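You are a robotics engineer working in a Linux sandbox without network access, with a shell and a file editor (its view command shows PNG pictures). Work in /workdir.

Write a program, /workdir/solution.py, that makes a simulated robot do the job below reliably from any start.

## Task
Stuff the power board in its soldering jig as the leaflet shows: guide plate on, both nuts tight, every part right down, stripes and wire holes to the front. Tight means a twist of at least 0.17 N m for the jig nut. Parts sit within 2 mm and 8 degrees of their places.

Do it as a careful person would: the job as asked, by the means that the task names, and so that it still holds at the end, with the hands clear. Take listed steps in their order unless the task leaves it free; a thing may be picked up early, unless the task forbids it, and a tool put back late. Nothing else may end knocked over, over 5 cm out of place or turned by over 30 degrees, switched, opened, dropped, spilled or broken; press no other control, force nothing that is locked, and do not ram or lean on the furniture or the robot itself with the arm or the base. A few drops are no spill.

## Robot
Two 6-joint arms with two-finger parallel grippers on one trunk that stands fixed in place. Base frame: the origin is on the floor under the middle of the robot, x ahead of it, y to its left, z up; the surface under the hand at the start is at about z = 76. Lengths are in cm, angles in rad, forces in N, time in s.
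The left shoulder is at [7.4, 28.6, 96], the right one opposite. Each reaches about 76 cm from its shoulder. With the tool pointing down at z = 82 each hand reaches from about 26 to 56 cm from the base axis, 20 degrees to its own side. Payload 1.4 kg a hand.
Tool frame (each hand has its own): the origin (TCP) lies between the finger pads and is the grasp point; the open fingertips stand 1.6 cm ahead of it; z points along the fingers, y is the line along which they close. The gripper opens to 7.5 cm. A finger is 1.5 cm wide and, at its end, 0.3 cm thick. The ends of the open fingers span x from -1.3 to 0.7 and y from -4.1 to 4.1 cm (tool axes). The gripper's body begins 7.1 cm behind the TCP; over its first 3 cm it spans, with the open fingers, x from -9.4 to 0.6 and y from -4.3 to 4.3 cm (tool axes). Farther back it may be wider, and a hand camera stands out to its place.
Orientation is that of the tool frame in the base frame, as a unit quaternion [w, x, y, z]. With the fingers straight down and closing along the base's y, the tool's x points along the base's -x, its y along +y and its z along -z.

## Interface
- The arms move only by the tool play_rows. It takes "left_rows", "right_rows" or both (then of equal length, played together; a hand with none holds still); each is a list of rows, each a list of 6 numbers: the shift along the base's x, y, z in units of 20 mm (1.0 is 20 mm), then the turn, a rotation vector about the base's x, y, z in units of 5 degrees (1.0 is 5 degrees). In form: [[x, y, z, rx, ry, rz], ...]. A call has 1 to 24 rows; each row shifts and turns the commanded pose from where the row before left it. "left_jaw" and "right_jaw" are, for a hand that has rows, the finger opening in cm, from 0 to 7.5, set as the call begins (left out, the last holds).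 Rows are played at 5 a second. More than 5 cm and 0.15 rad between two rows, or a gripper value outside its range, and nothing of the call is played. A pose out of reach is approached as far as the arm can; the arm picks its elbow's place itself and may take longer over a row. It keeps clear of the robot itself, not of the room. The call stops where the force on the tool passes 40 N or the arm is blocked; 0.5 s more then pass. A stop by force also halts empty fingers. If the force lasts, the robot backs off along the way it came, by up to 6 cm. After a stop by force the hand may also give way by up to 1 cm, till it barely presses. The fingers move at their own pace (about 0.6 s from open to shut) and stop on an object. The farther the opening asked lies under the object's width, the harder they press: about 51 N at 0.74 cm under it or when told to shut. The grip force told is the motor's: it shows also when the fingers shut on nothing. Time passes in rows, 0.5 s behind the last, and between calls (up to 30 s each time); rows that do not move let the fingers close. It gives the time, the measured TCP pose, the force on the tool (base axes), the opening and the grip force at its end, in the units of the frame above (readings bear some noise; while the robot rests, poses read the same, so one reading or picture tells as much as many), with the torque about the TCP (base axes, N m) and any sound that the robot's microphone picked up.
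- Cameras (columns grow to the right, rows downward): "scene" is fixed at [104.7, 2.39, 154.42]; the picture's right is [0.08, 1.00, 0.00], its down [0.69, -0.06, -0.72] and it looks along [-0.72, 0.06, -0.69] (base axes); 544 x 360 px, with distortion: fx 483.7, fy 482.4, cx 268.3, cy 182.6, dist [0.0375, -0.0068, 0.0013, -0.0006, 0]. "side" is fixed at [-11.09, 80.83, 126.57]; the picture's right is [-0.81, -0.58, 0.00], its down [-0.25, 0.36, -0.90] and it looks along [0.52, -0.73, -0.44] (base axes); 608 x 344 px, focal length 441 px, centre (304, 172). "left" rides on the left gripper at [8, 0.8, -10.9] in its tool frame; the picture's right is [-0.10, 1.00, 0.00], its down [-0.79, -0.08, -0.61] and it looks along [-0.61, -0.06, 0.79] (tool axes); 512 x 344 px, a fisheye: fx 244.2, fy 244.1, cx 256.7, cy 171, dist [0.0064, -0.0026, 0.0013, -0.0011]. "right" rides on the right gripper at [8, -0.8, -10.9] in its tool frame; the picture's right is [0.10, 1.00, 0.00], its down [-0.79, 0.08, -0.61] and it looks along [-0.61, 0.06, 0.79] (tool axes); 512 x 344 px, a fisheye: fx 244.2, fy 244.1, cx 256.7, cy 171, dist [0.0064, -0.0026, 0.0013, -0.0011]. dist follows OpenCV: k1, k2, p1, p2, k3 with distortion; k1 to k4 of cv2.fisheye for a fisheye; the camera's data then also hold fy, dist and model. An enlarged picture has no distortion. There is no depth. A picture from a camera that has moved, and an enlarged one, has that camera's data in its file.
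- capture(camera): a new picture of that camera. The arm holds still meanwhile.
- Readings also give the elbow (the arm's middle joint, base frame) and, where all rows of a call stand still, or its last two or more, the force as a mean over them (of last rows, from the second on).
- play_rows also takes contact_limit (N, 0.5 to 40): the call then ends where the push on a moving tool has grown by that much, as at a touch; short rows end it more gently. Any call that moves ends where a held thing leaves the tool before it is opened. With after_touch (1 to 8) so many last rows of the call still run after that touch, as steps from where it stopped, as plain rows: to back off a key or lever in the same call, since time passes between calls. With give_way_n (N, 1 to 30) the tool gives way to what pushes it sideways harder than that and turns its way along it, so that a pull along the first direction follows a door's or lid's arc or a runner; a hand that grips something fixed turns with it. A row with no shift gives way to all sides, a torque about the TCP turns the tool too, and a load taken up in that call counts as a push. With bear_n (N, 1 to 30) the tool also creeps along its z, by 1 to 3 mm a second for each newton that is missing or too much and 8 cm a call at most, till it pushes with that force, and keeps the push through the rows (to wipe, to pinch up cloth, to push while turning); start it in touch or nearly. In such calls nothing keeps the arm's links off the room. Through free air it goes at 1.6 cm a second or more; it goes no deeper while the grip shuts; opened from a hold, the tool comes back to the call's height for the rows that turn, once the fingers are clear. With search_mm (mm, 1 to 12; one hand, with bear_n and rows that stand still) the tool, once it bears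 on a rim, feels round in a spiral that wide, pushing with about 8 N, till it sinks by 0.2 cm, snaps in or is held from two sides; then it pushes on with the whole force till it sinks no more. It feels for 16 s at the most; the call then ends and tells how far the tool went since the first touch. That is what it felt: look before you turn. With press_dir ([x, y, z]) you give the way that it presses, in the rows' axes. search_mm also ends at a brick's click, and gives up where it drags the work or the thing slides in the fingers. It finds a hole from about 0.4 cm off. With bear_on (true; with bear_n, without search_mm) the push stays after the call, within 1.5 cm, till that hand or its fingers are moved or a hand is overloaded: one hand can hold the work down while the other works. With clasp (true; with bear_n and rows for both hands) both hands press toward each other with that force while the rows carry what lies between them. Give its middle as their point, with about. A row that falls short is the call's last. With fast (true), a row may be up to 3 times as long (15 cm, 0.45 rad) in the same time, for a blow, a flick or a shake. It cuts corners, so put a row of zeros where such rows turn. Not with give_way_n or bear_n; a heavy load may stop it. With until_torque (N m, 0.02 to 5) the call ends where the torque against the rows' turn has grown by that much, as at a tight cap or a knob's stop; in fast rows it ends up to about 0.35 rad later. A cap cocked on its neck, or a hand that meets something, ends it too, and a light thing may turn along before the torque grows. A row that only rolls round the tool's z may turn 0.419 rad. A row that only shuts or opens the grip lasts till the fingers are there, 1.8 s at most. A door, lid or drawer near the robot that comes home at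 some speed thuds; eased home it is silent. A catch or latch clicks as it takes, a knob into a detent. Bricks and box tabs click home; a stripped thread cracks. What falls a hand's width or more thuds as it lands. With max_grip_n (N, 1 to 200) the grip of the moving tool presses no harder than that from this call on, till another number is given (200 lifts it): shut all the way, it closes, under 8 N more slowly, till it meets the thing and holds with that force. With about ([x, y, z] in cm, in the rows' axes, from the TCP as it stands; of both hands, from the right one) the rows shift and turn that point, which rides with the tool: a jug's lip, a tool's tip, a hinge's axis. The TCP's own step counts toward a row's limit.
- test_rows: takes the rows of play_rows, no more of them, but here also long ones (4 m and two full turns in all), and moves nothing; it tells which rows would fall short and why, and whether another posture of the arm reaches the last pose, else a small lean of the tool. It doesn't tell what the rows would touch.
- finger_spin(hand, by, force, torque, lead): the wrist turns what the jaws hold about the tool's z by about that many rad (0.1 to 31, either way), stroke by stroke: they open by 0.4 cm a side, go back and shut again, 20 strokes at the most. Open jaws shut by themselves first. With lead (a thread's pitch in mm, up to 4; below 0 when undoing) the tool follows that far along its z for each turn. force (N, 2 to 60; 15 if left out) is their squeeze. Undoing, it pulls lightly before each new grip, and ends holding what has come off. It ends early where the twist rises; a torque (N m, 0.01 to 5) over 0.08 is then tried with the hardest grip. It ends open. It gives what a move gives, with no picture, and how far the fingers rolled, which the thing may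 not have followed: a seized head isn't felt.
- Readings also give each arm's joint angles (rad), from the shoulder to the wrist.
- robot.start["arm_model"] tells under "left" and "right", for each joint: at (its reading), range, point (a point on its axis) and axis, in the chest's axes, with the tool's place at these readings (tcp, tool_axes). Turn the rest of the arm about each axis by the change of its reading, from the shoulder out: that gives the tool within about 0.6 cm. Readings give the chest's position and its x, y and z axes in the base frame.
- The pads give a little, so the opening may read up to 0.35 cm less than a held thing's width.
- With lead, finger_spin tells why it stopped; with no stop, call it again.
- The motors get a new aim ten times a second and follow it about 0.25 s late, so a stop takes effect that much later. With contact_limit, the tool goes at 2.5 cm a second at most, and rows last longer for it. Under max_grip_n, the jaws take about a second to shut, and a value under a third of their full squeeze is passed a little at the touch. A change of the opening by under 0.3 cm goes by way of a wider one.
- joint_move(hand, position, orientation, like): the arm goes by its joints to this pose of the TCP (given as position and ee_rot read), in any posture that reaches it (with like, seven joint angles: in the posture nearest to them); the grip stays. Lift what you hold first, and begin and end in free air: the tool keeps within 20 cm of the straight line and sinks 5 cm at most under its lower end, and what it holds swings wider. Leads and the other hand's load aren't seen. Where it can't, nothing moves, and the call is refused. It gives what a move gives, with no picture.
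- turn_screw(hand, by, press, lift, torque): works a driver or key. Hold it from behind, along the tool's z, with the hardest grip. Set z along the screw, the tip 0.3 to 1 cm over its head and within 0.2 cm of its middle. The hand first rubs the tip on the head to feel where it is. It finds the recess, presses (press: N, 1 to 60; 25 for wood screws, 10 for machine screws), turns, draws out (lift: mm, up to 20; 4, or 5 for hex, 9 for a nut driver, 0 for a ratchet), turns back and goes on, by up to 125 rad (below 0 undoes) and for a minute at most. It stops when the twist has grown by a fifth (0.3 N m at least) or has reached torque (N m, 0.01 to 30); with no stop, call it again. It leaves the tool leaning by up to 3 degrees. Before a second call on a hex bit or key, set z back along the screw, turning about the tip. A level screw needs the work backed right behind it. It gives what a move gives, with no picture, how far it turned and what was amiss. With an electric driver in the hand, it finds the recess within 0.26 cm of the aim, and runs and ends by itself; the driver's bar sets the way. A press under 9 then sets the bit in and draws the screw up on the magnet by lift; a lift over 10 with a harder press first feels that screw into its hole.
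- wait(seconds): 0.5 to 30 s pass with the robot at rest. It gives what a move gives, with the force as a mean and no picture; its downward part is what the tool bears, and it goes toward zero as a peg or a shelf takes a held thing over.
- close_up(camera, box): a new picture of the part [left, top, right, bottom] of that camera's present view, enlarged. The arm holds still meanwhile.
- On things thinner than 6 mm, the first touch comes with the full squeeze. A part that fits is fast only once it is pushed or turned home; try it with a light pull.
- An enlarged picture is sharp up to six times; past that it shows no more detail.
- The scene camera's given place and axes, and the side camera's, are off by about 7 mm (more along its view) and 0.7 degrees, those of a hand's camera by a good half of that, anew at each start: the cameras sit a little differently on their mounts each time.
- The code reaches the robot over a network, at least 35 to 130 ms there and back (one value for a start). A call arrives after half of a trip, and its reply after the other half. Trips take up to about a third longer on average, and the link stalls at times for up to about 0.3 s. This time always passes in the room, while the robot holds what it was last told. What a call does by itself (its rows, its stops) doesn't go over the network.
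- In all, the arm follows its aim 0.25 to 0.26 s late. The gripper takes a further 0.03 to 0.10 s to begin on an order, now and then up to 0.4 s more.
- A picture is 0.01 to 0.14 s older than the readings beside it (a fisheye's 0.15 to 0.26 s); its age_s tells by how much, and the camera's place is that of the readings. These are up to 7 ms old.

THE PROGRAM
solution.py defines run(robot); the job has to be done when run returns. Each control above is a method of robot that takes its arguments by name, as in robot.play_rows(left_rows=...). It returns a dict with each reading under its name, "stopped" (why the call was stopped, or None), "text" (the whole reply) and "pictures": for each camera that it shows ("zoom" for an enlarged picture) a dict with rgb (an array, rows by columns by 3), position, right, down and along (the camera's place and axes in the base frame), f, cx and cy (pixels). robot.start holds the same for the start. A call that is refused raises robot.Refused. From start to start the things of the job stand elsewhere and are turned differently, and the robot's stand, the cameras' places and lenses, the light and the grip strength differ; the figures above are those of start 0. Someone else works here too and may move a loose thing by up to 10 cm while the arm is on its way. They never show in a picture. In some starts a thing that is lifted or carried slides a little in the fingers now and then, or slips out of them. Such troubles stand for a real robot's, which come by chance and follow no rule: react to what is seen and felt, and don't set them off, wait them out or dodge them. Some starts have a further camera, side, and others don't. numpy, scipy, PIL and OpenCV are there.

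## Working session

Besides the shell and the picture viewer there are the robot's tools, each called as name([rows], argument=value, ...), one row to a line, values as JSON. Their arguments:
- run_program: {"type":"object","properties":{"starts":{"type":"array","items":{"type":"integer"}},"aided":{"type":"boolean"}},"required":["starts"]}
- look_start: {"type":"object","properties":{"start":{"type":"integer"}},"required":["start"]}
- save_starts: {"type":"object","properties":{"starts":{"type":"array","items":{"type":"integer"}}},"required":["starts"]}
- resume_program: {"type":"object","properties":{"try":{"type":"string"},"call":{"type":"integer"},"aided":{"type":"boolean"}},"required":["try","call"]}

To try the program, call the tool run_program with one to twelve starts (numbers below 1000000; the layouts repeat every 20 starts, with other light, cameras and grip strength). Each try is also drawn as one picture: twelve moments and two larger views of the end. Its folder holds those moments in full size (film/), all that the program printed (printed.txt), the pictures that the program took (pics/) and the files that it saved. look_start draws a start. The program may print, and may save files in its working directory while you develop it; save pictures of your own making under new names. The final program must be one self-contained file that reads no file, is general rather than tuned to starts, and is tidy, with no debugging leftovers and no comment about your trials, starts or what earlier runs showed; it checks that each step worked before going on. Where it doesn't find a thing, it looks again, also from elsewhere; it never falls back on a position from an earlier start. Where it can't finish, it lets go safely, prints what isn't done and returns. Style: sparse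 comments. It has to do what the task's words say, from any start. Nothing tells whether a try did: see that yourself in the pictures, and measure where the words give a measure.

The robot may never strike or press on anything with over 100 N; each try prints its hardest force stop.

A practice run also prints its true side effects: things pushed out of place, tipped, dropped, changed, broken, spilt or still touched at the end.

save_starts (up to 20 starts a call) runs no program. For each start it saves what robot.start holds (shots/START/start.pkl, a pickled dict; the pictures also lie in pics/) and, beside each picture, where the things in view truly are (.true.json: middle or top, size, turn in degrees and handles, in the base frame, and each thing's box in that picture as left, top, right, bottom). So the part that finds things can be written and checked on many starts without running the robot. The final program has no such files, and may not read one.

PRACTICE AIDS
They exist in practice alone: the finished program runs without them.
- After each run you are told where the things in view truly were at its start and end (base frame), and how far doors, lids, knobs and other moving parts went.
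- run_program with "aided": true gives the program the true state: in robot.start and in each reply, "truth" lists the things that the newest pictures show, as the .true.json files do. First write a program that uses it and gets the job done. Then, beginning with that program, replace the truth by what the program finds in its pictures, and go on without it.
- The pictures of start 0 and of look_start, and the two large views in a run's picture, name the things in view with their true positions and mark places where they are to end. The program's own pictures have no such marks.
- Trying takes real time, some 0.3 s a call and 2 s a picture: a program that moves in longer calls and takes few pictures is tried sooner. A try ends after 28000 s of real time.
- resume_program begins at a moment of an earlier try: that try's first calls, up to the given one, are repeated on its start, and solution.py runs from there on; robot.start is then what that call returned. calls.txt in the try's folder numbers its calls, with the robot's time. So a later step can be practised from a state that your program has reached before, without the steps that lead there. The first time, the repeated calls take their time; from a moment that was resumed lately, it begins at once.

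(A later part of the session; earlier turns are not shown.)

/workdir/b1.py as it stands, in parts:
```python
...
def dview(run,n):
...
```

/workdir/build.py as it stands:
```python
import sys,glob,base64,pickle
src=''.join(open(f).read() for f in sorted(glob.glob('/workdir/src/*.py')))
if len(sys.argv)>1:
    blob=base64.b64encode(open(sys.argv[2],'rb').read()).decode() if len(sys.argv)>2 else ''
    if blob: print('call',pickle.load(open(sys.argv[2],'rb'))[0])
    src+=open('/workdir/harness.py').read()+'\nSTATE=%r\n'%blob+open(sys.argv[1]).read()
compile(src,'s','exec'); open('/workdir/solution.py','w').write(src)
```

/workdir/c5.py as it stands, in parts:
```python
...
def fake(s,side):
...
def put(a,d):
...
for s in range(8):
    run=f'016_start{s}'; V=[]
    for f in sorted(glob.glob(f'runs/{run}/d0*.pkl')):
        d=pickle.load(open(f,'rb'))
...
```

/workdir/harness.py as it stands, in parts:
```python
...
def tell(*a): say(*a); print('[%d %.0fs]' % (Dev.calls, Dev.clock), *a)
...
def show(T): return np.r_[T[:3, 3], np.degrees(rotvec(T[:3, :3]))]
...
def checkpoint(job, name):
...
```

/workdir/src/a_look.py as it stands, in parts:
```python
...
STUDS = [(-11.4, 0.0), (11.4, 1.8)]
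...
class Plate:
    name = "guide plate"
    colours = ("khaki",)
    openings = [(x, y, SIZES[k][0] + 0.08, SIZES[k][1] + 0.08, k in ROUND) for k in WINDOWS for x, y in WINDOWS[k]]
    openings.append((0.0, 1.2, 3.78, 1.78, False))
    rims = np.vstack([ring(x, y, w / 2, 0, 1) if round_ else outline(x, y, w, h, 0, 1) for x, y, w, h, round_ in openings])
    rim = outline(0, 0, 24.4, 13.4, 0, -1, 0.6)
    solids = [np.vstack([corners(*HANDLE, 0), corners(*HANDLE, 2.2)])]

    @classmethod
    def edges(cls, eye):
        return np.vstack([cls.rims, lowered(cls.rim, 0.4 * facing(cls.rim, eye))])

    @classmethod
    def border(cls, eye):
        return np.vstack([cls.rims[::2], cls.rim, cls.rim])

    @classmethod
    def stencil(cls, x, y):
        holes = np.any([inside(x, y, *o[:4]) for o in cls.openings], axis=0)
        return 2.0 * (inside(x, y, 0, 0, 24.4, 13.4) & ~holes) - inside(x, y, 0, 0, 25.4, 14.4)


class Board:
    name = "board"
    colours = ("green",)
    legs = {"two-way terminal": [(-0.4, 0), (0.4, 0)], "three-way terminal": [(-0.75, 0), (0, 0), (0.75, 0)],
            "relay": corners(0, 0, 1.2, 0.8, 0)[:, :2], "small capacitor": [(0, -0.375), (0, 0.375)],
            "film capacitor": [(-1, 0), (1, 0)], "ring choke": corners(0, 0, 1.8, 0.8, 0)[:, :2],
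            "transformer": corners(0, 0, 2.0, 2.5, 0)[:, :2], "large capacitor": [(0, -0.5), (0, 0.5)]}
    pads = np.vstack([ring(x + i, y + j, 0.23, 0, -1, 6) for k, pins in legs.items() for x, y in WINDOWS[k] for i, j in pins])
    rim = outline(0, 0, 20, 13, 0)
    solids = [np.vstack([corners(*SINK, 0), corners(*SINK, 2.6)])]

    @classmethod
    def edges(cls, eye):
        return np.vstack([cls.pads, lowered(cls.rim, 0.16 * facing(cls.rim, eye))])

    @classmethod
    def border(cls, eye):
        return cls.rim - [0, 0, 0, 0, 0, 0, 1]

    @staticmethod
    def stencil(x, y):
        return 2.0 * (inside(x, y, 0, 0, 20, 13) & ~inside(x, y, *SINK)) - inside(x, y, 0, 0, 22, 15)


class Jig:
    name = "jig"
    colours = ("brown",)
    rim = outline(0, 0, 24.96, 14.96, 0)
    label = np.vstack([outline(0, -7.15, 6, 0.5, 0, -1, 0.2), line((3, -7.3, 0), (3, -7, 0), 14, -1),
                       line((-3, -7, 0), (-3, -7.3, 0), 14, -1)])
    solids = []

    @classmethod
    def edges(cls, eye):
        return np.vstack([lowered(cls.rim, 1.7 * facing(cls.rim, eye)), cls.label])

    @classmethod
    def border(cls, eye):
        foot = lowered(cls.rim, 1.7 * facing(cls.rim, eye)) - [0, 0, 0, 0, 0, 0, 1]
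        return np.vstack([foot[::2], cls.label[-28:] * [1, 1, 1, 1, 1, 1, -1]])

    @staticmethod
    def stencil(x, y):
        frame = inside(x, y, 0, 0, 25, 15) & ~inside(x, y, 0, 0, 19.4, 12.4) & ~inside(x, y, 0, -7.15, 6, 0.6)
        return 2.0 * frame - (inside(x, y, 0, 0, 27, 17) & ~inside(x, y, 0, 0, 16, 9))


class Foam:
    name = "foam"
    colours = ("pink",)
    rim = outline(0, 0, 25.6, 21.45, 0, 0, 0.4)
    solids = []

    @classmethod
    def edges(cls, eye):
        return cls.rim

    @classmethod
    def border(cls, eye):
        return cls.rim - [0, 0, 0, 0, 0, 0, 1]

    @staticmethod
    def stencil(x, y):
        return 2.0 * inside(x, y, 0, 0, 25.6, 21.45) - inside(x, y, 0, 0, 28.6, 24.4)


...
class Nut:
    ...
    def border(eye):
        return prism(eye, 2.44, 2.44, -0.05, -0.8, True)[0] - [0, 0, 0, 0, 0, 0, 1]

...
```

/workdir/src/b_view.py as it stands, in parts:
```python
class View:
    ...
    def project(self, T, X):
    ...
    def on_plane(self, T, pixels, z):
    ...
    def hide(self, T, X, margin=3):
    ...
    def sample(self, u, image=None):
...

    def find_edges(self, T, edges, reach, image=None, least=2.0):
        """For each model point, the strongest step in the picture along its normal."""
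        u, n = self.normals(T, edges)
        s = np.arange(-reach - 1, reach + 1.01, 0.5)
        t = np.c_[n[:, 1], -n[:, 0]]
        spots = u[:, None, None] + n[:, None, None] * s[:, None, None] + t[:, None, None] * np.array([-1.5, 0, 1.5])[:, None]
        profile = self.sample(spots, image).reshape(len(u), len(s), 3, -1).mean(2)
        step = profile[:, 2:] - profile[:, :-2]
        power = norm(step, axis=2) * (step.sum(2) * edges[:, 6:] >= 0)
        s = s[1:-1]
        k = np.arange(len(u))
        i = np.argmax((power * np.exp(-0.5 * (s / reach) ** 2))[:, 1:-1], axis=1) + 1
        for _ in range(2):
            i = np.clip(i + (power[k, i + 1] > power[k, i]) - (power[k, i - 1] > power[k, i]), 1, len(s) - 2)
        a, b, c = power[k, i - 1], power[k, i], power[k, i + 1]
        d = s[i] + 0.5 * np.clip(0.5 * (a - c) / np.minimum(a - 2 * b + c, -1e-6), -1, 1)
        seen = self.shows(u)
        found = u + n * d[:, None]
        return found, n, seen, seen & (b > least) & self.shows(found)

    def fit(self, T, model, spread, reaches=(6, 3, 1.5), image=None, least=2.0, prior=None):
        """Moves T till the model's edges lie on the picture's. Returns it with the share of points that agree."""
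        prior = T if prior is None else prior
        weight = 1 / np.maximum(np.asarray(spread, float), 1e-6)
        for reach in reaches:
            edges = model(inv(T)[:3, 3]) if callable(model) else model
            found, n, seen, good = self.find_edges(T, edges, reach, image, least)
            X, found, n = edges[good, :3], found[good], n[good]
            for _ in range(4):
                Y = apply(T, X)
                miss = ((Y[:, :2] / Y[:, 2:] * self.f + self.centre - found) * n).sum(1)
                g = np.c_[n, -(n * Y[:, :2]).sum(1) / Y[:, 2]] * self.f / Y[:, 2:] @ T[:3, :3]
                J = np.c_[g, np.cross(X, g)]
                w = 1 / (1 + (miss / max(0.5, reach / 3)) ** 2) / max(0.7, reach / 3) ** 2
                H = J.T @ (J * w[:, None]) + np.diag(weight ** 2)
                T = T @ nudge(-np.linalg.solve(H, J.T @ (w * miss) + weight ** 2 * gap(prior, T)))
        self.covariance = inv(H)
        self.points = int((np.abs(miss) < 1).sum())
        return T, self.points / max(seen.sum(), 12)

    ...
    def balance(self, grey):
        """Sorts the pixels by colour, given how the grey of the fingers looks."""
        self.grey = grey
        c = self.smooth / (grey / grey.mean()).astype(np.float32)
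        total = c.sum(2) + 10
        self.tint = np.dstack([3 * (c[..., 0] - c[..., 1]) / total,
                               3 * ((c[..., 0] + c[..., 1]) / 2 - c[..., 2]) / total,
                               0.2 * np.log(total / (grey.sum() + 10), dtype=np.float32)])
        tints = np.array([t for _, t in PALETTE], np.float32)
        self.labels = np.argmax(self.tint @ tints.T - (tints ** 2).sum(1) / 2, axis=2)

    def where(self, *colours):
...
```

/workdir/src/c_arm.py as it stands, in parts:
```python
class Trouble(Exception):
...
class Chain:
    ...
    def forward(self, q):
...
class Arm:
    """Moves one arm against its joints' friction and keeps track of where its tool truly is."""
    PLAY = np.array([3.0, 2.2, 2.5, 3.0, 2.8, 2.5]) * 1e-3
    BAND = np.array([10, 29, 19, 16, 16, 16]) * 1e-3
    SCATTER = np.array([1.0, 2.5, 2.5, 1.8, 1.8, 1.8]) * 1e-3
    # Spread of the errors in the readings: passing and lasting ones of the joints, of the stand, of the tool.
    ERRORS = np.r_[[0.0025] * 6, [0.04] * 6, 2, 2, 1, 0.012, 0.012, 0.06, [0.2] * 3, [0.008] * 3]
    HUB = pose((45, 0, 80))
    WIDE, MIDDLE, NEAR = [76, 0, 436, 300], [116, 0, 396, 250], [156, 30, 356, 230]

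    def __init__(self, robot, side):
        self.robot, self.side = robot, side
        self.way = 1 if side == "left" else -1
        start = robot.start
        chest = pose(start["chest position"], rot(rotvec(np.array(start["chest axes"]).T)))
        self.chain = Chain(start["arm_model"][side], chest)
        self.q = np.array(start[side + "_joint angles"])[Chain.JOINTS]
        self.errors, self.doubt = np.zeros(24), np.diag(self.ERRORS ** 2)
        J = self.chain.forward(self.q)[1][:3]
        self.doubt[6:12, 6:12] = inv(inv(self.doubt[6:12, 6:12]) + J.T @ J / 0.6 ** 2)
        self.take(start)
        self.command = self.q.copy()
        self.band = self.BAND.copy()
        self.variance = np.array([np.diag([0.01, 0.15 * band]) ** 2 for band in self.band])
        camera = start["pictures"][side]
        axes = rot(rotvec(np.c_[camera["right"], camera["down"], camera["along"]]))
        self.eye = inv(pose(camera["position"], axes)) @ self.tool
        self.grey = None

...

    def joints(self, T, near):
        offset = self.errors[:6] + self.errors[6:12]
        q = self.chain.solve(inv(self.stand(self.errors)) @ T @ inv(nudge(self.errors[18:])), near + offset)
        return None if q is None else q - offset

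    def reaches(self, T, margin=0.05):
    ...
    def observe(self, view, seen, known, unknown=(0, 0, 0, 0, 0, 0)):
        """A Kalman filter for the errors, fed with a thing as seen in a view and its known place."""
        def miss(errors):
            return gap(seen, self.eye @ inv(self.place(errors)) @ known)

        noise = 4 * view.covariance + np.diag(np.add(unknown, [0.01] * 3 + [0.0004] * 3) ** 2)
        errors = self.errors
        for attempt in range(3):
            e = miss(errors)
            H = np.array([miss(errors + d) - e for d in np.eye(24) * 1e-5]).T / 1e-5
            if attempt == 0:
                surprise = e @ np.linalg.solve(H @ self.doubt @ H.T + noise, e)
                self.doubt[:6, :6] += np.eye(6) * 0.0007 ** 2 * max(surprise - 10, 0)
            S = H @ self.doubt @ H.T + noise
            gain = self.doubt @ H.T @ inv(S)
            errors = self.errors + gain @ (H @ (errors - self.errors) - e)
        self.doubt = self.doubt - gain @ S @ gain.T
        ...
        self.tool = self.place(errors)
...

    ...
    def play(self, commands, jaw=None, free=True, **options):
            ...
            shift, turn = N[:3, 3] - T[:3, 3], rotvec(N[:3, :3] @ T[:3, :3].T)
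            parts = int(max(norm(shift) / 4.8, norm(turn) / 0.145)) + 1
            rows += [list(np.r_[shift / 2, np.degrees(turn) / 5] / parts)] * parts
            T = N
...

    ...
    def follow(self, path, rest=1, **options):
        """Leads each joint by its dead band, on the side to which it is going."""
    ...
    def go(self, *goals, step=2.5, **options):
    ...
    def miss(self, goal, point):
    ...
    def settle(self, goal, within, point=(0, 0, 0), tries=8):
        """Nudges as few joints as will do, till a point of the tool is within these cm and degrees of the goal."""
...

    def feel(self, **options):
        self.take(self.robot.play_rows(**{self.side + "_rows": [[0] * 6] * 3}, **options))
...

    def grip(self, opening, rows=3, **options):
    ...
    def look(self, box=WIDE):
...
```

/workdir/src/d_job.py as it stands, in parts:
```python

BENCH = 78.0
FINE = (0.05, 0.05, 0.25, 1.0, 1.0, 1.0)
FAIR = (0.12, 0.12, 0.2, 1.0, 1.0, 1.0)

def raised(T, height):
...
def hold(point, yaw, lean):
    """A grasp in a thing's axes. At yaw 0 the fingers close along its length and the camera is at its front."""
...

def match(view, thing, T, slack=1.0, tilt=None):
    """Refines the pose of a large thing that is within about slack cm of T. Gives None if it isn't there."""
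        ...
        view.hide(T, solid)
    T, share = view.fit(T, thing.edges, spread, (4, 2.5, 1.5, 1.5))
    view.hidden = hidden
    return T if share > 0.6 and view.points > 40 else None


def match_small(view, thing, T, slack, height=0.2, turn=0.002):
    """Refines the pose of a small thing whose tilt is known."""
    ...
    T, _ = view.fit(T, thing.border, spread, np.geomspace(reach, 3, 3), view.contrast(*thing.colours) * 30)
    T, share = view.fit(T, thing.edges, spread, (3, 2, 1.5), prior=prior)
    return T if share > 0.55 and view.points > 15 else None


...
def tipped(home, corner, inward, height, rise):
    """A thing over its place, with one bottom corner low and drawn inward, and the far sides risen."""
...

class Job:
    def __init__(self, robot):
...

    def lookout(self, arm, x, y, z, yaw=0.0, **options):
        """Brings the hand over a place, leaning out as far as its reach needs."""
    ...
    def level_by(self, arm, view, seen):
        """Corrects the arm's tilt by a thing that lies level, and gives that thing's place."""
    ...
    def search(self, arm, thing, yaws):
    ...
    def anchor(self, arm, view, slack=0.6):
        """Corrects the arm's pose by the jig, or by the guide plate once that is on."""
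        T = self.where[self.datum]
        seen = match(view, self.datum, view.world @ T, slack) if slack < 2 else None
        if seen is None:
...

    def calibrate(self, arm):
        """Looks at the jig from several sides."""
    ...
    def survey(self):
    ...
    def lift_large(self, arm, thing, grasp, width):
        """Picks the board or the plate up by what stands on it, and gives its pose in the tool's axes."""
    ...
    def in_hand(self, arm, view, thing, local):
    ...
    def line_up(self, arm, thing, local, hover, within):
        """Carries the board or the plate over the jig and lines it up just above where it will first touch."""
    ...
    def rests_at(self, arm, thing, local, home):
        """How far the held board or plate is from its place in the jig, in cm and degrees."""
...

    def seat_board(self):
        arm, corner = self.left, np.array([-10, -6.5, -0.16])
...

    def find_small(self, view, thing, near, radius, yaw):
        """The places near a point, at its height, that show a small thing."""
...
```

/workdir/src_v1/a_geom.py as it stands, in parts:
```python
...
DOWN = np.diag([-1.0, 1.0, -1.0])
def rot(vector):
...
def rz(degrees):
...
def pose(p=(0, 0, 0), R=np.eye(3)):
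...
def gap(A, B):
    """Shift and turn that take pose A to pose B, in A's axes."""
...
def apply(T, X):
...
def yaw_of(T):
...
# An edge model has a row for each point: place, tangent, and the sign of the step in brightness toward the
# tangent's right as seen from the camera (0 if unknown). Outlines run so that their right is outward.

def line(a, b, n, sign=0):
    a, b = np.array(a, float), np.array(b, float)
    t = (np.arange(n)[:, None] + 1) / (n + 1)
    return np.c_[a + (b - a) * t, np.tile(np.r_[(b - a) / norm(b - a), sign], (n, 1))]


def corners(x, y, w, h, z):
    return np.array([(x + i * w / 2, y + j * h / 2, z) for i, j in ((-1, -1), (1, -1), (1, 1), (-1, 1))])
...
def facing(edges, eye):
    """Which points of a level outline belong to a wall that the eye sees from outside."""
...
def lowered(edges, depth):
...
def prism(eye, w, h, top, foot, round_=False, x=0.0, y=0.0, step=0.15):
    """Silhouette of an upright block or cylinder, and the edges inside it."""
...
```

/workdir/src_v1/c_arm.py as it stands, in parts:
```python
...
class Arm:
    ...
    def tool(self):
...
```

View /workdir/v/a.png

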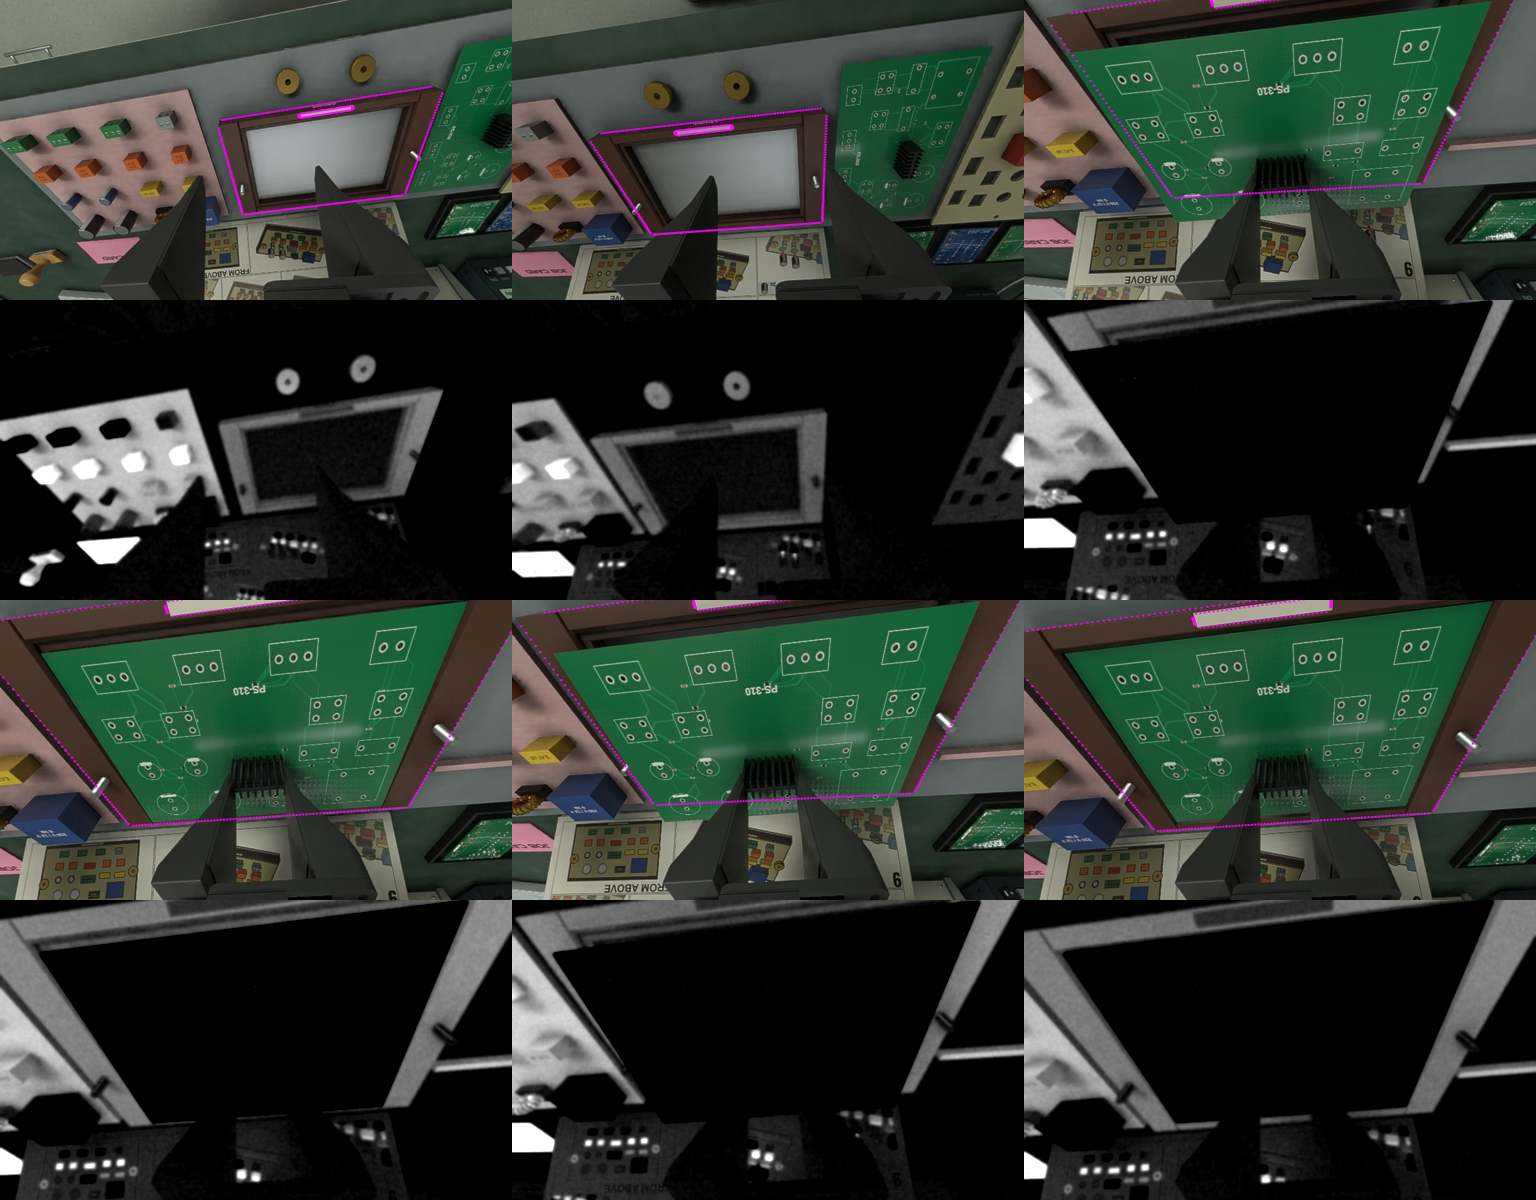

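```bash
cd /workdir && python - <<'EOF'
p='src/b_view.py'; s=open(p).read()
s=s.replace('''    def find_edges(self, T, edges, reach, image=None, least=2.0):''','''    def find_edges(self, T, edges, reach, colour=None, least=2.0):''')
s=s.replace('''        profile = self.sample(spots, image).reshape(len(u), len(s), 3, -1).mean(2)
''','''        profile = self.sample(spots).mean(2)
        if colour is not None:
            profile = np.where(np.abs(edges[:, 6:, None]) == COLOUR, self.sample(spots, colour).mean(2)[..., None], profile)
''')
s=s.replace("reaches=(6, 3, 1.5), image=None, least=2.0, prior=None","reaches=(6, 3, 1.5), colour=None, least=2.0, prior=None")
s=s.replace("self.find_edges(T, edges, reach, image, least)","self.find_edges(T, edges, reach, colour, least)")
s=s.replace('''        total = c.sum(2) + 10
''','''        self.redness = np.maximum(c[..., 0] - c[..., 1], 0)
        total = c.sum(2) + 10
''')
open(p,'w').write(s)
p='src/a_geom.py'; s=open(p).read()
s=s.replace('''Outlines run so that their right is outward.
''','''Outlines run so that their right is outward.
# A sign of size COLOUR stands for a step in how much a pixel has of the thing's colour.
COLOUR = 2


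def signed(edges, sign):
    return np.c_[edges[:, :6], np.full(len(edges), sign)]

''')
open(p,'w').write(s)
p='src/a_look.py'; s=open(p).read()
s=s.replace("return np.vstack([cls.rims[::2], cls.rim, cls.rim])","return np.vstack([signed(cls.rims[::2], COLOUR), signed(cls.rim, -COLOUR), signed(cls.rim, -COLOUR)])")
s=s.replace("return cls.rim - [0, 0, 0, 0, 0, 0, 1]","return signed(cls.rim, -COLOUR)")
s=s.replace("return np.vstack([lowered(cls.rim, 1.7 * facing(cls.rim, eye)), cls.label])","return np.vstack([signed(cls.rim[~facing(cls.rim, eye + (0, -2, 0))], -COLOUR), cls.label])")
s=s.replace('''        foot = lowered(cls.rim, 1.7 * facing(cls.rim, eye)) - [0, 0, 0, 0, 0, 0, 1]
        return np.vstack([foot[::2], cls.label[-28:] * [1, 1, 1, 1, 1, 1, -1]])''','''        foot = lowered(cls.rim, 1.7 * facing(cls.rim, eye))
        return np.vstack([signed(foot[::2], -COLOUR), signed(cls.label[-28:], COLOUR)])''')
s=s.replace("return prism(eye, 2.44, 2.44, -0.05, -0.8, True)[0] - [0, 0, 0, 0, 0, 0, 1]","return signed(prism(eye, 2.44, 2.44, -0.05, -0.8, True)[0], -COLOUR)")
s=s.replace('''    name = "guide plate"
''','''    name = "guide plate"
    doubt = 2
''').replace('''    name = "board"
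''','''    name = "board"
    doubt = 2
''').replace('''    name = "jig"
''','''    name = "jig"
    doubt = 5
''').replace('''    name = "foam"
''','''    name = "foam"
    doubt = 5
''')
open(p,'w').write(s)
p='src/d_job.py'; s=open(p).read()
s=s.replace('''    T, share = view.fit(T, thing.edges, spread, (4, 2.5, 1.5, 1.5))
    view.hidden = hidden
''','''    T, share = view.fit(T, thing.edges, spread, (4, 2.5, 1.5, 1.5), view.redness)
    if tilt:
        T, share = view.fit(T, thing.edges, (1, 1, 1, 0.03, 0.03, 0.03), (1.5,), view.redness)
    view.hidden, view.covariance = hidden, view.covariance * thing.doubt ** 2
''')
s=s.replace("seen = match(view, self.datum, view.world @ T, slack) if slack < 2 else None","seen = match(view, self.datum, view.world @ T, slack, 0.003 if slack < 0.7 else None) if slack < 2 else None")
a=s.index('    def seat_board'); b=s.index('    def find_small')
s=s[:a]+'''    def let_go(self, arm, opening, height):
        arm.go(arm.tool, free=False, rest=0)
        arm.grip(opening)
        arm.go(raised(arm.tool, height), step=1.2)

    def seat_board(self):
        arm, corner = self.left, np.array([-10, -6.5, -0.16])
        local = self.lift_large(arm, Board, hold((0, 1.2, 2.7), 0, 6), 3.4)
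        home = raised(self.where[Jig], -0.33)
        for _ in range(5):
            local = self.line_up(arm, Board, local, tipped(home, corner, 0.2, 0.9, 0.65), (0.1, 0.1, 0.2, 0.5, 0.8, 0.4))
            arm.bear(local, [(tipped(home, corner, 0.2, -0.05, 0.65), (0, 0, 0), 4), (tipped(home, corner, 0.2, -0.05, 0.65), (0, 0, -2), 2),
                             (tipped(home, corner, 0, 0, 0.5), (-3, -3, -2), 4), (home, (-3, -3, -4), 5), (home, (0, 0, -5), 3)])
            off, local = self.rests_at(arm, Board, local, home)
            tell('board off', off)
            if (np.abs(off) < (0.25, 0.25, 0.15, 0.6, 0.45, 0.8)).all():
                return self.let_go(arm, 5.5, 5)
        raise Trouble("the board won't go down into the jig")

    def fit_plate(self):
        arm = self.left
        local = self.lift_large(arm, Plate, hold((0, -2.0, 2.3), 0, 0), 3.0)
        home = raised(self.where[Jig], 0.4)
        for _ in range(5):
            local = self.line_up(arm, Plate, local, raised(home, 2.1), (0.06, 0.06, 0.15, 0.4, 0.8, 0.25))
            arm.bear(local, [(raised(home, 1.2), (0, 0, 0), 4), (raised(home, 1.2), (0, 0, -2), 3)])
            for _ in range(3):
                say('plate', gap(home, arm.tool @ local) * [1, 1, 1, 57, 57, 57])
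                if gap(home, arm.tool @ local)[2] < 0.5:
                    break
                if gap(home, arm.tool @ local)[2] > 1.1:
                    arm.feel(bear_n=6, search_mm=4)
                    say('plate', gap(home, arm.tool @ local) * [1, 1, 1, 57, 57, 57])
                arm.bear(local, [(home, (0, 0, 0), 4)] + shake(home, 2, 4))
            off, local = self.rests_at(arm, Plate, local, home)
            tell('plate off', off)
            if (np.abs(off) < (0.25, 0.25, 0.25, 1.0, 0.8, 1.0)).all():
                self.let_go(arm, 5.0, 5)
                view = arm.look()
                self.where[Plate], self.datum = self.level_by(arm, view, match(view, Plate, view.world @ home, 0.6)), Plate
                tell('plate', gap(home, self.where[Plate]) * [1, 1, 1, 57, 57, 57])
                return
        raise Trouble("the guide plate won't go down over the studs")

'''+s[b:]
s=s.replace('''class Job:''','''def shake(T, across, down):
    """Steps that push a thing down and to all sides in turn."""
    return [(T, (across * x, across * y, -down), 2) for x, y in ((1, 0), (0, 1), (-1, 0), (0, -1), (1, 0), (0, 0))]


class Job:''')
open(p,'w').write(s)
p='src/c_arm.py'; s=open(p).read()
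s=s.replace("noise = 4 * view.covariance +","noise = view.covariance +")
s=s.replace('''    # Spread of''','''    STIFFNESS = np.array([80, 80, 80, 10, 10, 10]) * 100.0
    # Spread of''')
s=s.replace('''            J = self.chain.forward(self.q)[1]
            J[:3] += np.cross(J[3:].T, self.tool[:3, :3] @ point).T
''','''            J = self.jacobian(self.q, point)
''')
s=s.replace('''    def joints(self''','''    def jacobian(self, q, point):
        T, J = self.chain.forward(q + self.errors[6:12])
        turn = rot(self.errors[15:18])
        return np.r_[turn @ (J[:3] + np.cross(J[3:].T, T[:3, :3] @ point).T), turn @ J[3:]]

    def joints(self''')
s=s.replace('''    def feel(self''','''    def bear(self, local, steps, point=(0, 0, 0)):
        """Takes a held thing through steps of (pose, force, rows). The joints' springs give the force at a point of it."""
        path = [self.q]
        for T, force, rows in steps:
            q = self.joints(T @ inv(local), self.q)
            if q is None:
                raise Trouble("a pose is out of the %s arm's reach" % self.side)
            load = self.jacobian(q, apply(local, point))[:3].T @ (rz(yaw_of(T)) @ force)
            path += list(np.linspace(path[-1], q + load / self.STIFFNESS, rows + 1)[1:])
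        return self.follow(np.array(path), free=False)

    def feel(self''')
open(p,'w').write(s)
EOF
cat > c8.py <<'EOF'
exec(open('c5.py').read().split('OUT={}')[0])
exec(open('src/d_job.py').read())
say=lambda *a:0
for s in (0,1,5,7,3,6):
    run=f'016_start{s}'; a=fake(s,'left'); job=Job.__new__(Job); job.where={}; job.datum=Jig; k=0
    log=open(f'runs/{run}/log.txt').read()
    for f in sorted(glob.glob(f'runs/{run}/d0*.pkl')):
        d=pickle.load(open(f,'rb')); n=int(f[-8:-4])
        if d['side']!='left' or not d['marks'] or d['grey'] is None: continue
        v=dview(run,n); put(a,d); v.world=a.eye@inv(a.tool); T0=a.tool; what=''
        M=[T for T,sh in d['marks'] if sh>0.6]
        if not M: continue
        if Jig not in job.where: job.where[Jig]=job.level_by(a,v,match(v,Jig,M[-1],0.5)); what='first'
        elif k<4: what='cal %s'%job.anchor(a,v,(4,1.5,0.8)[min(k,2)]); k+=1
        else:
            for th in (Board,Plate):
                S=match(v,th,M[0] if d['opening']<4 else M[-1],0.3)
                if S is not None: break
            if S is None: continue
            if d['opening']<4:
                local=job.in_hand(a,v,th,inv(a.eye)@S); ok=job.anchor(a,v); what='%s %s %s'%(th.name[:5],ok,gap(raised(job.where[Jig],-0.33 if th is Board else 0.4),a.tool@local)*[1,1,1,57,57,57])
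            else: T=job.level_by(a,v,S); what='level %s'%(gap(job.where[Jig],T)*[1,1,1,57,57,57] if T is not None and T[1,3]<20 else '')
        if s in(1,7) or re.search(r'\[%d \d+s\] (board off|plate off|plate \[)'%n,log) and 'level []' not in what: print(s,n,-a.miss(T0,(0,0,0)),what)
EOF
python c8.py | cut -c1-140
```

```text
0 45 [ 0.02  0.03  0.05  0.11 -0.01  0.05] board True [-0.04  0.41  0.27  1.97 -0.18 -0.09]
0 55 [-0.   -0.02 -0.03  0.02  0.03  0.03] board True [-0.04  0.02  0.08  0.98 -0.09 -0.16]
0 65 [ 0.02 -0.04  0.05 -0.04 -0.06  0.  ] board True [ 0.02  0.04  0.26  1.2  -0.39  0.08]
0 88 [ 0.05 -0.01  0.08 -0.03 -0.12  0.  ] guide True [-0.03 -0.1   0.96  3.53  2.73  0.29]
0 104 [ 0.08  0.11  0.06  0.02 -0.09  0.13] guide True [ 0.05 -0.11  0.89  2.89 -3.05 -0.33]
0 126 [ 0.04  0.04 -0.    0.02 -0.04  0.05] guide True [-0.   -0.05  0.09  0.88 -0.15 -0.16]
0 130 [ 0.01 -0.    0.02  0.   -0.09 -0.01] level [-0.06 -0.08  0.31  0.    0.    0.03]
1 5 [ 0.2  -0.08  0.25 -0.83 -1.8  -0.17] first
1 7 [-0.06  0.08 -0.18 -0.06 -0.15 -0.07] cal True
1 9 [-0.64 -0.02 -0.16  0.    0.24 -0.06] cal True
1 11 [ 0.07  0.16 -0.02  0.07 -0.21  0.1 ] cal True
1 13 [-0.08  0.04  0.04 -0.01  0.02 -0.01] cal True
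1 15 [-0.    0.01  0.   -0.01  0.08 -0.01] level 
1 19 [-0.01  0.01 -0.02 -0.16  0.05 -0.01] level 
1 24 [ 0.04  0.02  0.02 -0.59 -0.14  0.05] level 
1 26 [-0.04 -0.   -0.03  0.02  0.16 -0.01] level 
1 31 [-0.13  0.02 -0.07  0.09  0.2  -0.06] board True [ 0.13 -0.44  5.94  2.06 -3.04  0.03]
1 33 [-0.    0.07 -0.04  0.08  0.05  0.01] board True [ 0.06 -0.37  2.46  2.18 -2.82 -0.8 ]
1 40 [ 0.01  0.02  0.01  0.02 -0.03  0.01] board True [ 0.04  0.    1.52  3.57 -2.58 -0.08]
1 44 [-0.06  0.01 -0.    0.05  0.07 -0.02] board True [ 0.19  0.03  1.54  4.1  -2.39 -0.18]
1 46 [-0.   -0.02  0.03 -0.02 -0.01 -0.01] board True [ 0.21  0.19  1.55  4.49 -2.39 -0.18]
1 51 [-0.01 -0.01 -0.04  0.04  0.02 -0.01] board True [-0.02  0.01  0.25  1.31 -0.77 -0.29]
1 56 [ 0.07 -0.03  0.1  -0.14 -0.27  0.02] level 
1 58 [-0.04 -0.03 -0.08 -0.05  0.19 -0.01] level 
1 65 [ 0.01 -0.09  0.01 -0.08 -0.06 -0.06] guide True [-0.11 -0.24  6.67  0.23 -1.44 -0.57]
1 67 [-0.06 -0.01 -0.08  0.06  0.11 -0.03] guide True [-0.22 -0.17  3.43  0.56 -0.94  0.03]
1 74 [-0.01  0.03 -0.02  0.03  0.04  0.04] guide True [ 0.07 -0.15  2.19  0.99 -0.35 -0.84]
1 77 [ 0.01  0.01  0.02  0.01 -0.01  0.  ] guide True [ 0.12 -0.02  2.21  1.61 -0.33 -1.07]
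1 80 [ 0.08  0.01  0.08 -0.06 -0.14  0.06] guide True [ 0.09 -0.22  1.22  4.27 -1.21 -1.34]
1 82 [-0.   -0.04 -0.01 -0.03 -0.01 -0.02] guide True [ 0.01 -0.08  3.44  1.76 -0.55 -0.61]
1 88 [-0.    0.03 -0.05  0.04  0.04  0.03] guide True [ 0.03 -0.17  2.16  1.55 -0.45 -0.69]
1 91 [ 0.02  0.01 -0.    0.01 -0.03  0.01] guide True [ 0.03 -0.06  2.39  1.5  -0.36 -0.96]
1 94 [ 0.06  0.09  0.04  0.02 -0.04  0.1 ] guide True [ 0.09 -0.19  1.11  4.04 -1.58 -1.03]
1 96 [ 0.07  0.04 -0.01  0.01 -0.07  0.05] guide True [ 0.07  0.    3.57  1.91  0.04 -0.9 ]
1 103 [-0.07 -0.03 -0.05  0.04  0.1  -0.05] guide True [ 0.2   0.05  2.28  1.94 -0.78 -0.63]
1 107 [ 0.01 -0.   -0.01 -0.   -0.02  0.  ] guide True [ 0.05 -0.03  2.32  1.71 -0.32 -0.63]
1 111 [ 0.02 -0.02  0.02 -0.02 -0.04 -0.  ] guide True [ 0.04 -0.02  2.24  1.85 -0.18  0.04]
1 115 [-0.04 -0.08  0.02 -0.04  0.   -0.08] guide True [-0.05  0.04  1.06  3.88  2.82 -0.55]
1 117 [ 0.03  0.01 -0.02 -0.01 -0.04  0.01] guide True [-0.15 -0.06  2.67  1.6   0.48 -0.6 ]
1 122 [-0.02  0.05 -0.05  0.08  0.09  0.02] guide True [-0.09 -0.1   2.26  1.82 -0.22 -0.02]
1 126 [ 0.06  0.    0.03 -0.04 -0.1   0.03] guide True [ 0.   -0.06  2.38  1.96 -0.29 -0.1 ]
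1 130 [-0.06 -0.04 -0.    0.02  0.06 -0.06] guide True [ 0.03 -0.02  0.19  2.22 -0.15  0.06]
1 134 [-0.    0.   -0.01  0.03  0.02 -0.  ] level [-0.02 -0.1   0.33  0.    0.    0.05]
5 49 [ 0.06  0.02 -0.01  0.02 -0.08  0.05] board True [-0.01 -0.05  0.35  1.24 -1.04 -0.35]
5 82 [ 0.07 -0.09  0.09 -0.08 -0.19 -0.03] guide True [-0.07  0.03 -0.08  0.03 -0.03 -0.27]
5 109 [ 0.06  0.05  0.07  0.03 -0.1   0.05] guide True [-0.22 -0.16  1.55  1.38  0.13 -1.45]
5 132 [ 0.    0.06 -0.05  0.05  0.05  0.04] guide True [-0.02  0.01  0.13  0.31 -0.79 -0.2 ]
5 136 [ 0.01 -0.01  0.02 -0.04 -0.08 -0.  ] level [-0.11 -0.03  0.19  0.    0.   -0.05]
7 7 [-0.16 -0.04 -0.15  2.   -0.81 -0.67] first
7 9 [-0.2   0.05 -0.02 -0.25  0.12  0.23] cal True
7 11 [ 0.26 -0.1   0.02 -0.22 -0.25 -0.18] cal True
7 13 [ 0.07 -0.21  0.01 -0.25  0.26  0.12] cal True
7 15 [ 0.01  0.1   0.02  0.15 -0.29 -0.18] cal True
7 17 [ 0.01 -0.    0.01 -0.24 -0.35  0.03] level 
7 21 [-0.01  0.01 -0.02 -0.09  0.07 -0.01] level 
7 26 [-0.05 -0.02 -0.05  0.21  0.28 -0.02] level 
7 28 [ 0.01  0.01  0.03  0.06 -0.08  0.  ] level 
7 33 [-0.12 -0.23  0.05 -0.16  0.08 -0.09] board True [ 0.44 -0.41  6.15  4.24 -2.58  0.19]
7 35 [-0.15  0.17 -0.12  0.28  0.36 -0.07] board True [ 0.11 -0.17  2.72  4.61 -1.87 -0.75]
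7 38 [ 0.07 -0.09  0.   -0.05 -0.08 -0.07] board True [ 0.39  0.23  1.51  4.81 -2.07 -0.24]
7 41 [ 0.04  0.03 -0.   -0.01 -0.01  0.04] board True [ 0.14  0.22  1.52  4.36 -2.35 -0.12]
7 46 [ 0.08  0.07  0.09  0.05 -0.06  0.08] board True [ 0.07  0.36  0.27  2.28 -0.3  -0.69]
7 48 [-0.11 -0.09 -0.08 -0.01  0.18 -0.11] board True [ 0.19  0.13  2.31  3.95 -2.13 -0.19]
7 51 [ 0.02  0.    0.01 -0.01 -0.03  0.02] board True [ 0.22  0.15  1.62  5.   -2.71 -0.21]
7 56 [ 0.05  0.07  0.07  0.03 -0.03  0.07] board True [ 0.03  0.25  0.34  2.31 -0.69 -0.22]
7 58 [ 0.05 -0.13  0.04 -0.15 -0.15 -0.05] board True [ 0.44  0.24  2.79  4.51 -3.03 -0.21]
7 62 [-0.02  0.1  -0.05  0.12  0.09  0.1 ] board True [ 0.13  0.09  1.65  5.03 -2.32 -0.16]
7 67 [-0.07 -0.   -0.    0.05  0.11 -0.04] board True [ 0.01  0.07  0.25  1.77 -0.56 -0.42]
7 69 [-0.02 -0.08 -0.01 -0.06  0.01 -0.06] board True [ 0.25  0.21  2.7   4.54 -2.38 -0.12]
7 73 [ 0.06  0.05 -0.04  0.05 -0.04  0.04] board True [ 0.19  0.18  1.46  4.78 -2.07 -0.4 ]
7 78 [-0.04  0.01  0.04  0.05  0.05  0.  ] board True [-0.02  0.04  0.12  1.43 -0.16 -0.16]
7 83 [ 0.07 -0.03  0.11 -0.18 -0.34  0.03] level 
7 85 [-0.04 -0.04 -0.1  -0.1   0.21 -0.01] level 
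7 92 [ 0.06 -0.05  0.02 -0.08 -0.13 -0.01] guide True [ 0.28 -0.43  6.57 -1.73 -0.34 -0.38]
7 94 [-0.11  0.03 -0.11  0.12  0.24 -0.03] guide True [-0.07 -0.49  2.89  0.33 -0.46 -0.24]
7 96 [ 0.02 -0.05  0.03 -0.06 -0.08 -0.02] guide True [ 0.01 -0.03  2.36  1.38 -0.44  0.1 ]
7 99 [-0.01 -0.05 -0.   -0.02 -0.02 -0.04] guide True [-0.06 -0.    0.18  1.46 -0.18  0.13]
7 103 [-0.   -0.   -0.   -0.03  0.03  0.01] level [ 0.05 -0.02  0.28  0.    0.    0.07]
3 58 [ 0.04  0.04  0.03  0.06 -0.01  0.08] board True [ 0.05  0.16  0.32  2.43 -0.37 -0.38]
3 68 [ 0.08  0.05  0.11 -0.01 -0.11  0.07] board True [ 0.02  0.03  0.32  1.67 -0.67 -0.44]
3 78 [ 0.02 -0.    0.15 -0.02 -0.09  0.04] board True [ 0.01  0.25  0.29  1.79 -0.06 -0.19]
3 94 [ 0.04  0.    0.08 -0.03 -0.08  0.02] board True [ 0.01  0.03  0.24  1.87 -0.43 -0.28]
6 42 [ 0.01  0.12 -0.    0.14  0.08  0.08] board True [-0.69 -1.07  0.51 -2.02  1.04  0.16]
6 56 [-0.04 -0.02  0.01  0.01  0.02 -0.02] board True [-0.   -0.04  0.43  1.85 -1.46 -0.11]
6 75 [-0.03  0.03  0.    0.02  0.05 -0.  ] board True [-0.02 -0.06  0.58  2.84 -1.71 -0.23]
6 84 [-0.09 -0.01 -0.08  0.06  0.17 -0.02] board True [ 0.02 -0.05  0.59  3.25 -1.48 -0.58]
```

```bash
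cd /workdir && python - <<'EOF'
p='src/d_job.py'; s=open(p).read()
s=s.replace("raised(self.where[Jig], -0.33)","raised(self.where[Jig], -0.4)").replace("raised(self.where[Jig], 0.4)","raised(self.where[Jig], 0.33)")
s=s.replace('''def match(view''','''def pinch(depth, yaw, lean):
    """A grasp of a small thing, with the middle of the pads this far under its top."""
    return hold((0, 0, -depth), yaw, lean) @ pose(-PAD)


def match(view''')
s=s.replace("BENCH = 78.0\n","BENCH = 78.0\nPAD = np.array([-0.2, 0, 1.2])\n")
a=s.index('    def find_small')
s=s[:a]+'''    def find_small(self, view, thing, near, radius):
        """The places near a pose, at its height, that show a small thing."""
        contrast = view.contrast(*thing.colours)
        _, _, stats, centres = cv2.connectedComponentsWithStats((cv2.GaussianBlur(contrast, (0, 0), 2) > 0).astype(np.uint8))
        found = []
        for area, centre in zip(stats[1:, 4], centres[1:]):
            p = view.on_plane(view.world, centre, near[2, 3] - thing.size[2] / 2) + (0, 0, thing.size[2] / 2)
            T = view.world @ pose(p, near[:3, :3])
            expected = cv2.contourArea(cv2.convexHull(view.project(T, thing.solid).astype(np.float32)))
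            if norm(p - near[:3, 3]) < radius and 0.4 < area / expected < 1.5:
                T = match_small(view, thing, T, 0.6)
                if T is not None:
                    found.append(inv(view.world) @ T)
        return sorted(found, key=lambda T: norm(T[:3, 3] - near[:3, 3]))

    def travel(self, arm, goal, **options):
        """Goes to a pose by way of a height that clears everything on the bench."""
        clear = self.where[Jig][2, 3] + 8.5
        if norm(goal[:2, 3] - arm.tool[:2, 3]) < 2:
            return arm.go(goal, step=1.5, **options)
        ways = [raised(T, clear - T[2, 3]) for T in (arm.tool, goal) if T[2, 3] < clear]
        return arm.go(*ways, goal, step=3.0, **options)

    def park(self, arm):
        arm.go(raised(arm.tool, max(0, 88 - arm.tool[2, 3])), pose((32, arm.way * 30, 94), DOWN), step=4)

    def turning_room(self, axis):
        """The arm, lean and range of yaws that make the longest stroke about a stud."""
        best = (0,)
        for arm, lean in itertools.product((self.left, self.right), (10, 20)):
            fits = lambda yaw: all(arm.reaches(raised(axis, z) @ pinch(0.25, yaw, lean), 0.03) for z in (1.2, 3.0))
            ends = [list(itertools.takewhile(fits, range(0, way * 130, way * 5))) for way in (1, -1)]
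            if ends[0] and ends[0][-1] - ends[1][-1] - lean > best[0]:
                best = (ends[0][-1] - ends[1][-1] - lean, arm, lean, ends[0][-1], ends[1][-1])
        if best[0] < 30:
            raise Trouble("a stud is out of reach")
        return best[1:]

    def find_nut(self, arm):
        for x, y in ((-8, -9), (8, -9), (0, -14), (-16, -9), (16, -9)):
            near = self.where[Plate] @ pose((x / 2, y, -1.45))
            self.lookout(arm, *apply(self.where[Plate], (x / 2, y + 3, 10)))
            view = arm.look()
            self.anchor(arm, view)
            found = self.find_small(view, Nut, self.where[Plate] @ pose((arm.way * -5, -10, -1.45)), 22)
            if found:
                return found[0]
        raise Trouble("can't find a nut")

    def lift_nut(self, arm, grasp):
        for _ in range(4):
            T = self.find_nut(arm)
            for height in (3, 1.3):
                self.travel(arm, raised(T, height) @ grasp, jaw=4.4)
                view = arm.look()
                self.anchor(arm, view)
                found = self.find_small(view, Nut, T, 1.5)
                if not found:
                    break
                T = found[0]
                say('nut', gap(self.where[Plate], T)[:3])
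            else:
                arm.go(T @ grasp, step=0.6)
                arm.settle(T @ grasp, FAIR, PAD, 4)
                local = inv(arm.tool) @ T
                arm.grip(0)
                if abs(arm.opening - 2.4) < 0.3:
                    arm.go(raised(arm.tool, 6), step=1.2)
                    seen = match_small(arm.look(Arm.NEAR), Nut, arm.eye @ local, 0.4, 0.05)
                    say('local', show(local), seen is not None and show(inv(arm.eye) @ seen))
                    if seen is not None:
                        return inv(arm.eye) @ seen
                arm.grip(4.4)
        raise Trouble("can't pick up a nut")

    def hover(self, arm, thing, local, T, within=FINE):
        """Lines a held small thing up at a pose over the plate."""
        self.travel(arm, raised(T, 1.2) @ inv(local))
        for attempt in range(4):
            view = arm.look()
            view.hide(arm.eye @ local, thing.solid)
            self.anchor(arm, view)
            if attempt and (np.abs(arm.miss(T @ inv(local), local[:3, 3])) < 1.4 * np.array(within)).all():
                break
            if attempt == 0:
                arm.go(T @ inv(local), step=0.5)
            arm.settle(T @ inv(local), within, local[:3, 3], 4)

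    def screw_on(self, stud):
        axis = self.where[Plate] @ pose((*stud, 0))
        arm, lean, first, last = self.turning_room(axis)
        tell(arm.side, lean, first, last)
        self.park(self.right if arm is self.left else self.left)
        local = self.lift_nut(arm, pinch(0.25, 0, lean))
        self.hover(arm, Nut, local, raised(axis, 2.75))
        st = lambda n: say(n, gap(axis, arm.tool @ local) * [1, 1, 1, 57, 57, 57], arm.reply[arm.side + '_wrist_torque'])
        st('over')
        top = raised(axis, 2.1)
        arm.bear(local, [(top, (0, 0, 0), 3), (top, (0, 0, -3), 3)] + shake(top, 1.5, 3))
        st('down')
        arm.bear(local, [(top @ pose(R=rz(yaw)), (0, 0, -3), 1) for yaw in np.linspace(0, last, 12)])
        st('turned')
        arm.bear(local, [(top @ pose(R=rz(last)), (0, 0, 4), 4)])
        st('pulled')
        arm.bear(local, [(top @ pose(R=rz(last)), (0, 0, 0), 3)])
        return arm, axis, lean, first, last
'''
s=s.replace("(3, 2, 1.5), prior=prior)","(3, 2, 1.5), view.contrast(*thing.colours) * 30, prior=prior)")
open(p,'w').write(s)
p='src/c_arm.py'; s=open(p).read()
s=s.replace('''            parts = int(max(norm(shift) / 4.8, norm(turn) / 0.145)) + 1''','''            parts = int(max(norm(shift) / 4.8, norm(turn) / 0.145) / (3 if options.get("fast") else 1)) + 1''')
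s=s.replace('''            q = self.joints(T @ inv(local), self.q)
            if q is None:
                raise Trouble("a pose''','''            q = self.joints(T @ inv(local), path[-1])
            if q is None:
                raise Trouble("a pose''')
open(p,'w').write(s)
p='harness.py'; s=open(p).read()
open(p,'w').write(s)
EOF
cat > s1.py <<'EOF'
def script(job):
    job.survey(); say({k.name:show(T) for k,T in job.where.items()}); checkpoint(job,'survey')
    job.seat_board(); checkpoint(job,'board')
    job.fit_plate()
    job.park(job.left)
    job.calibrate(job.right); checkpoint(job,'plate')
    arm,*job.turn=job.screw_on(STUDS[0]); checkpoint(job,'nuton')
    arm.grip(4.4); arm.go(raised(arm.tool,1.5)); arm.look(); arm.look(Arm.NEAR)
EOF
python build.py s1.py
```

```text
(no output)
```

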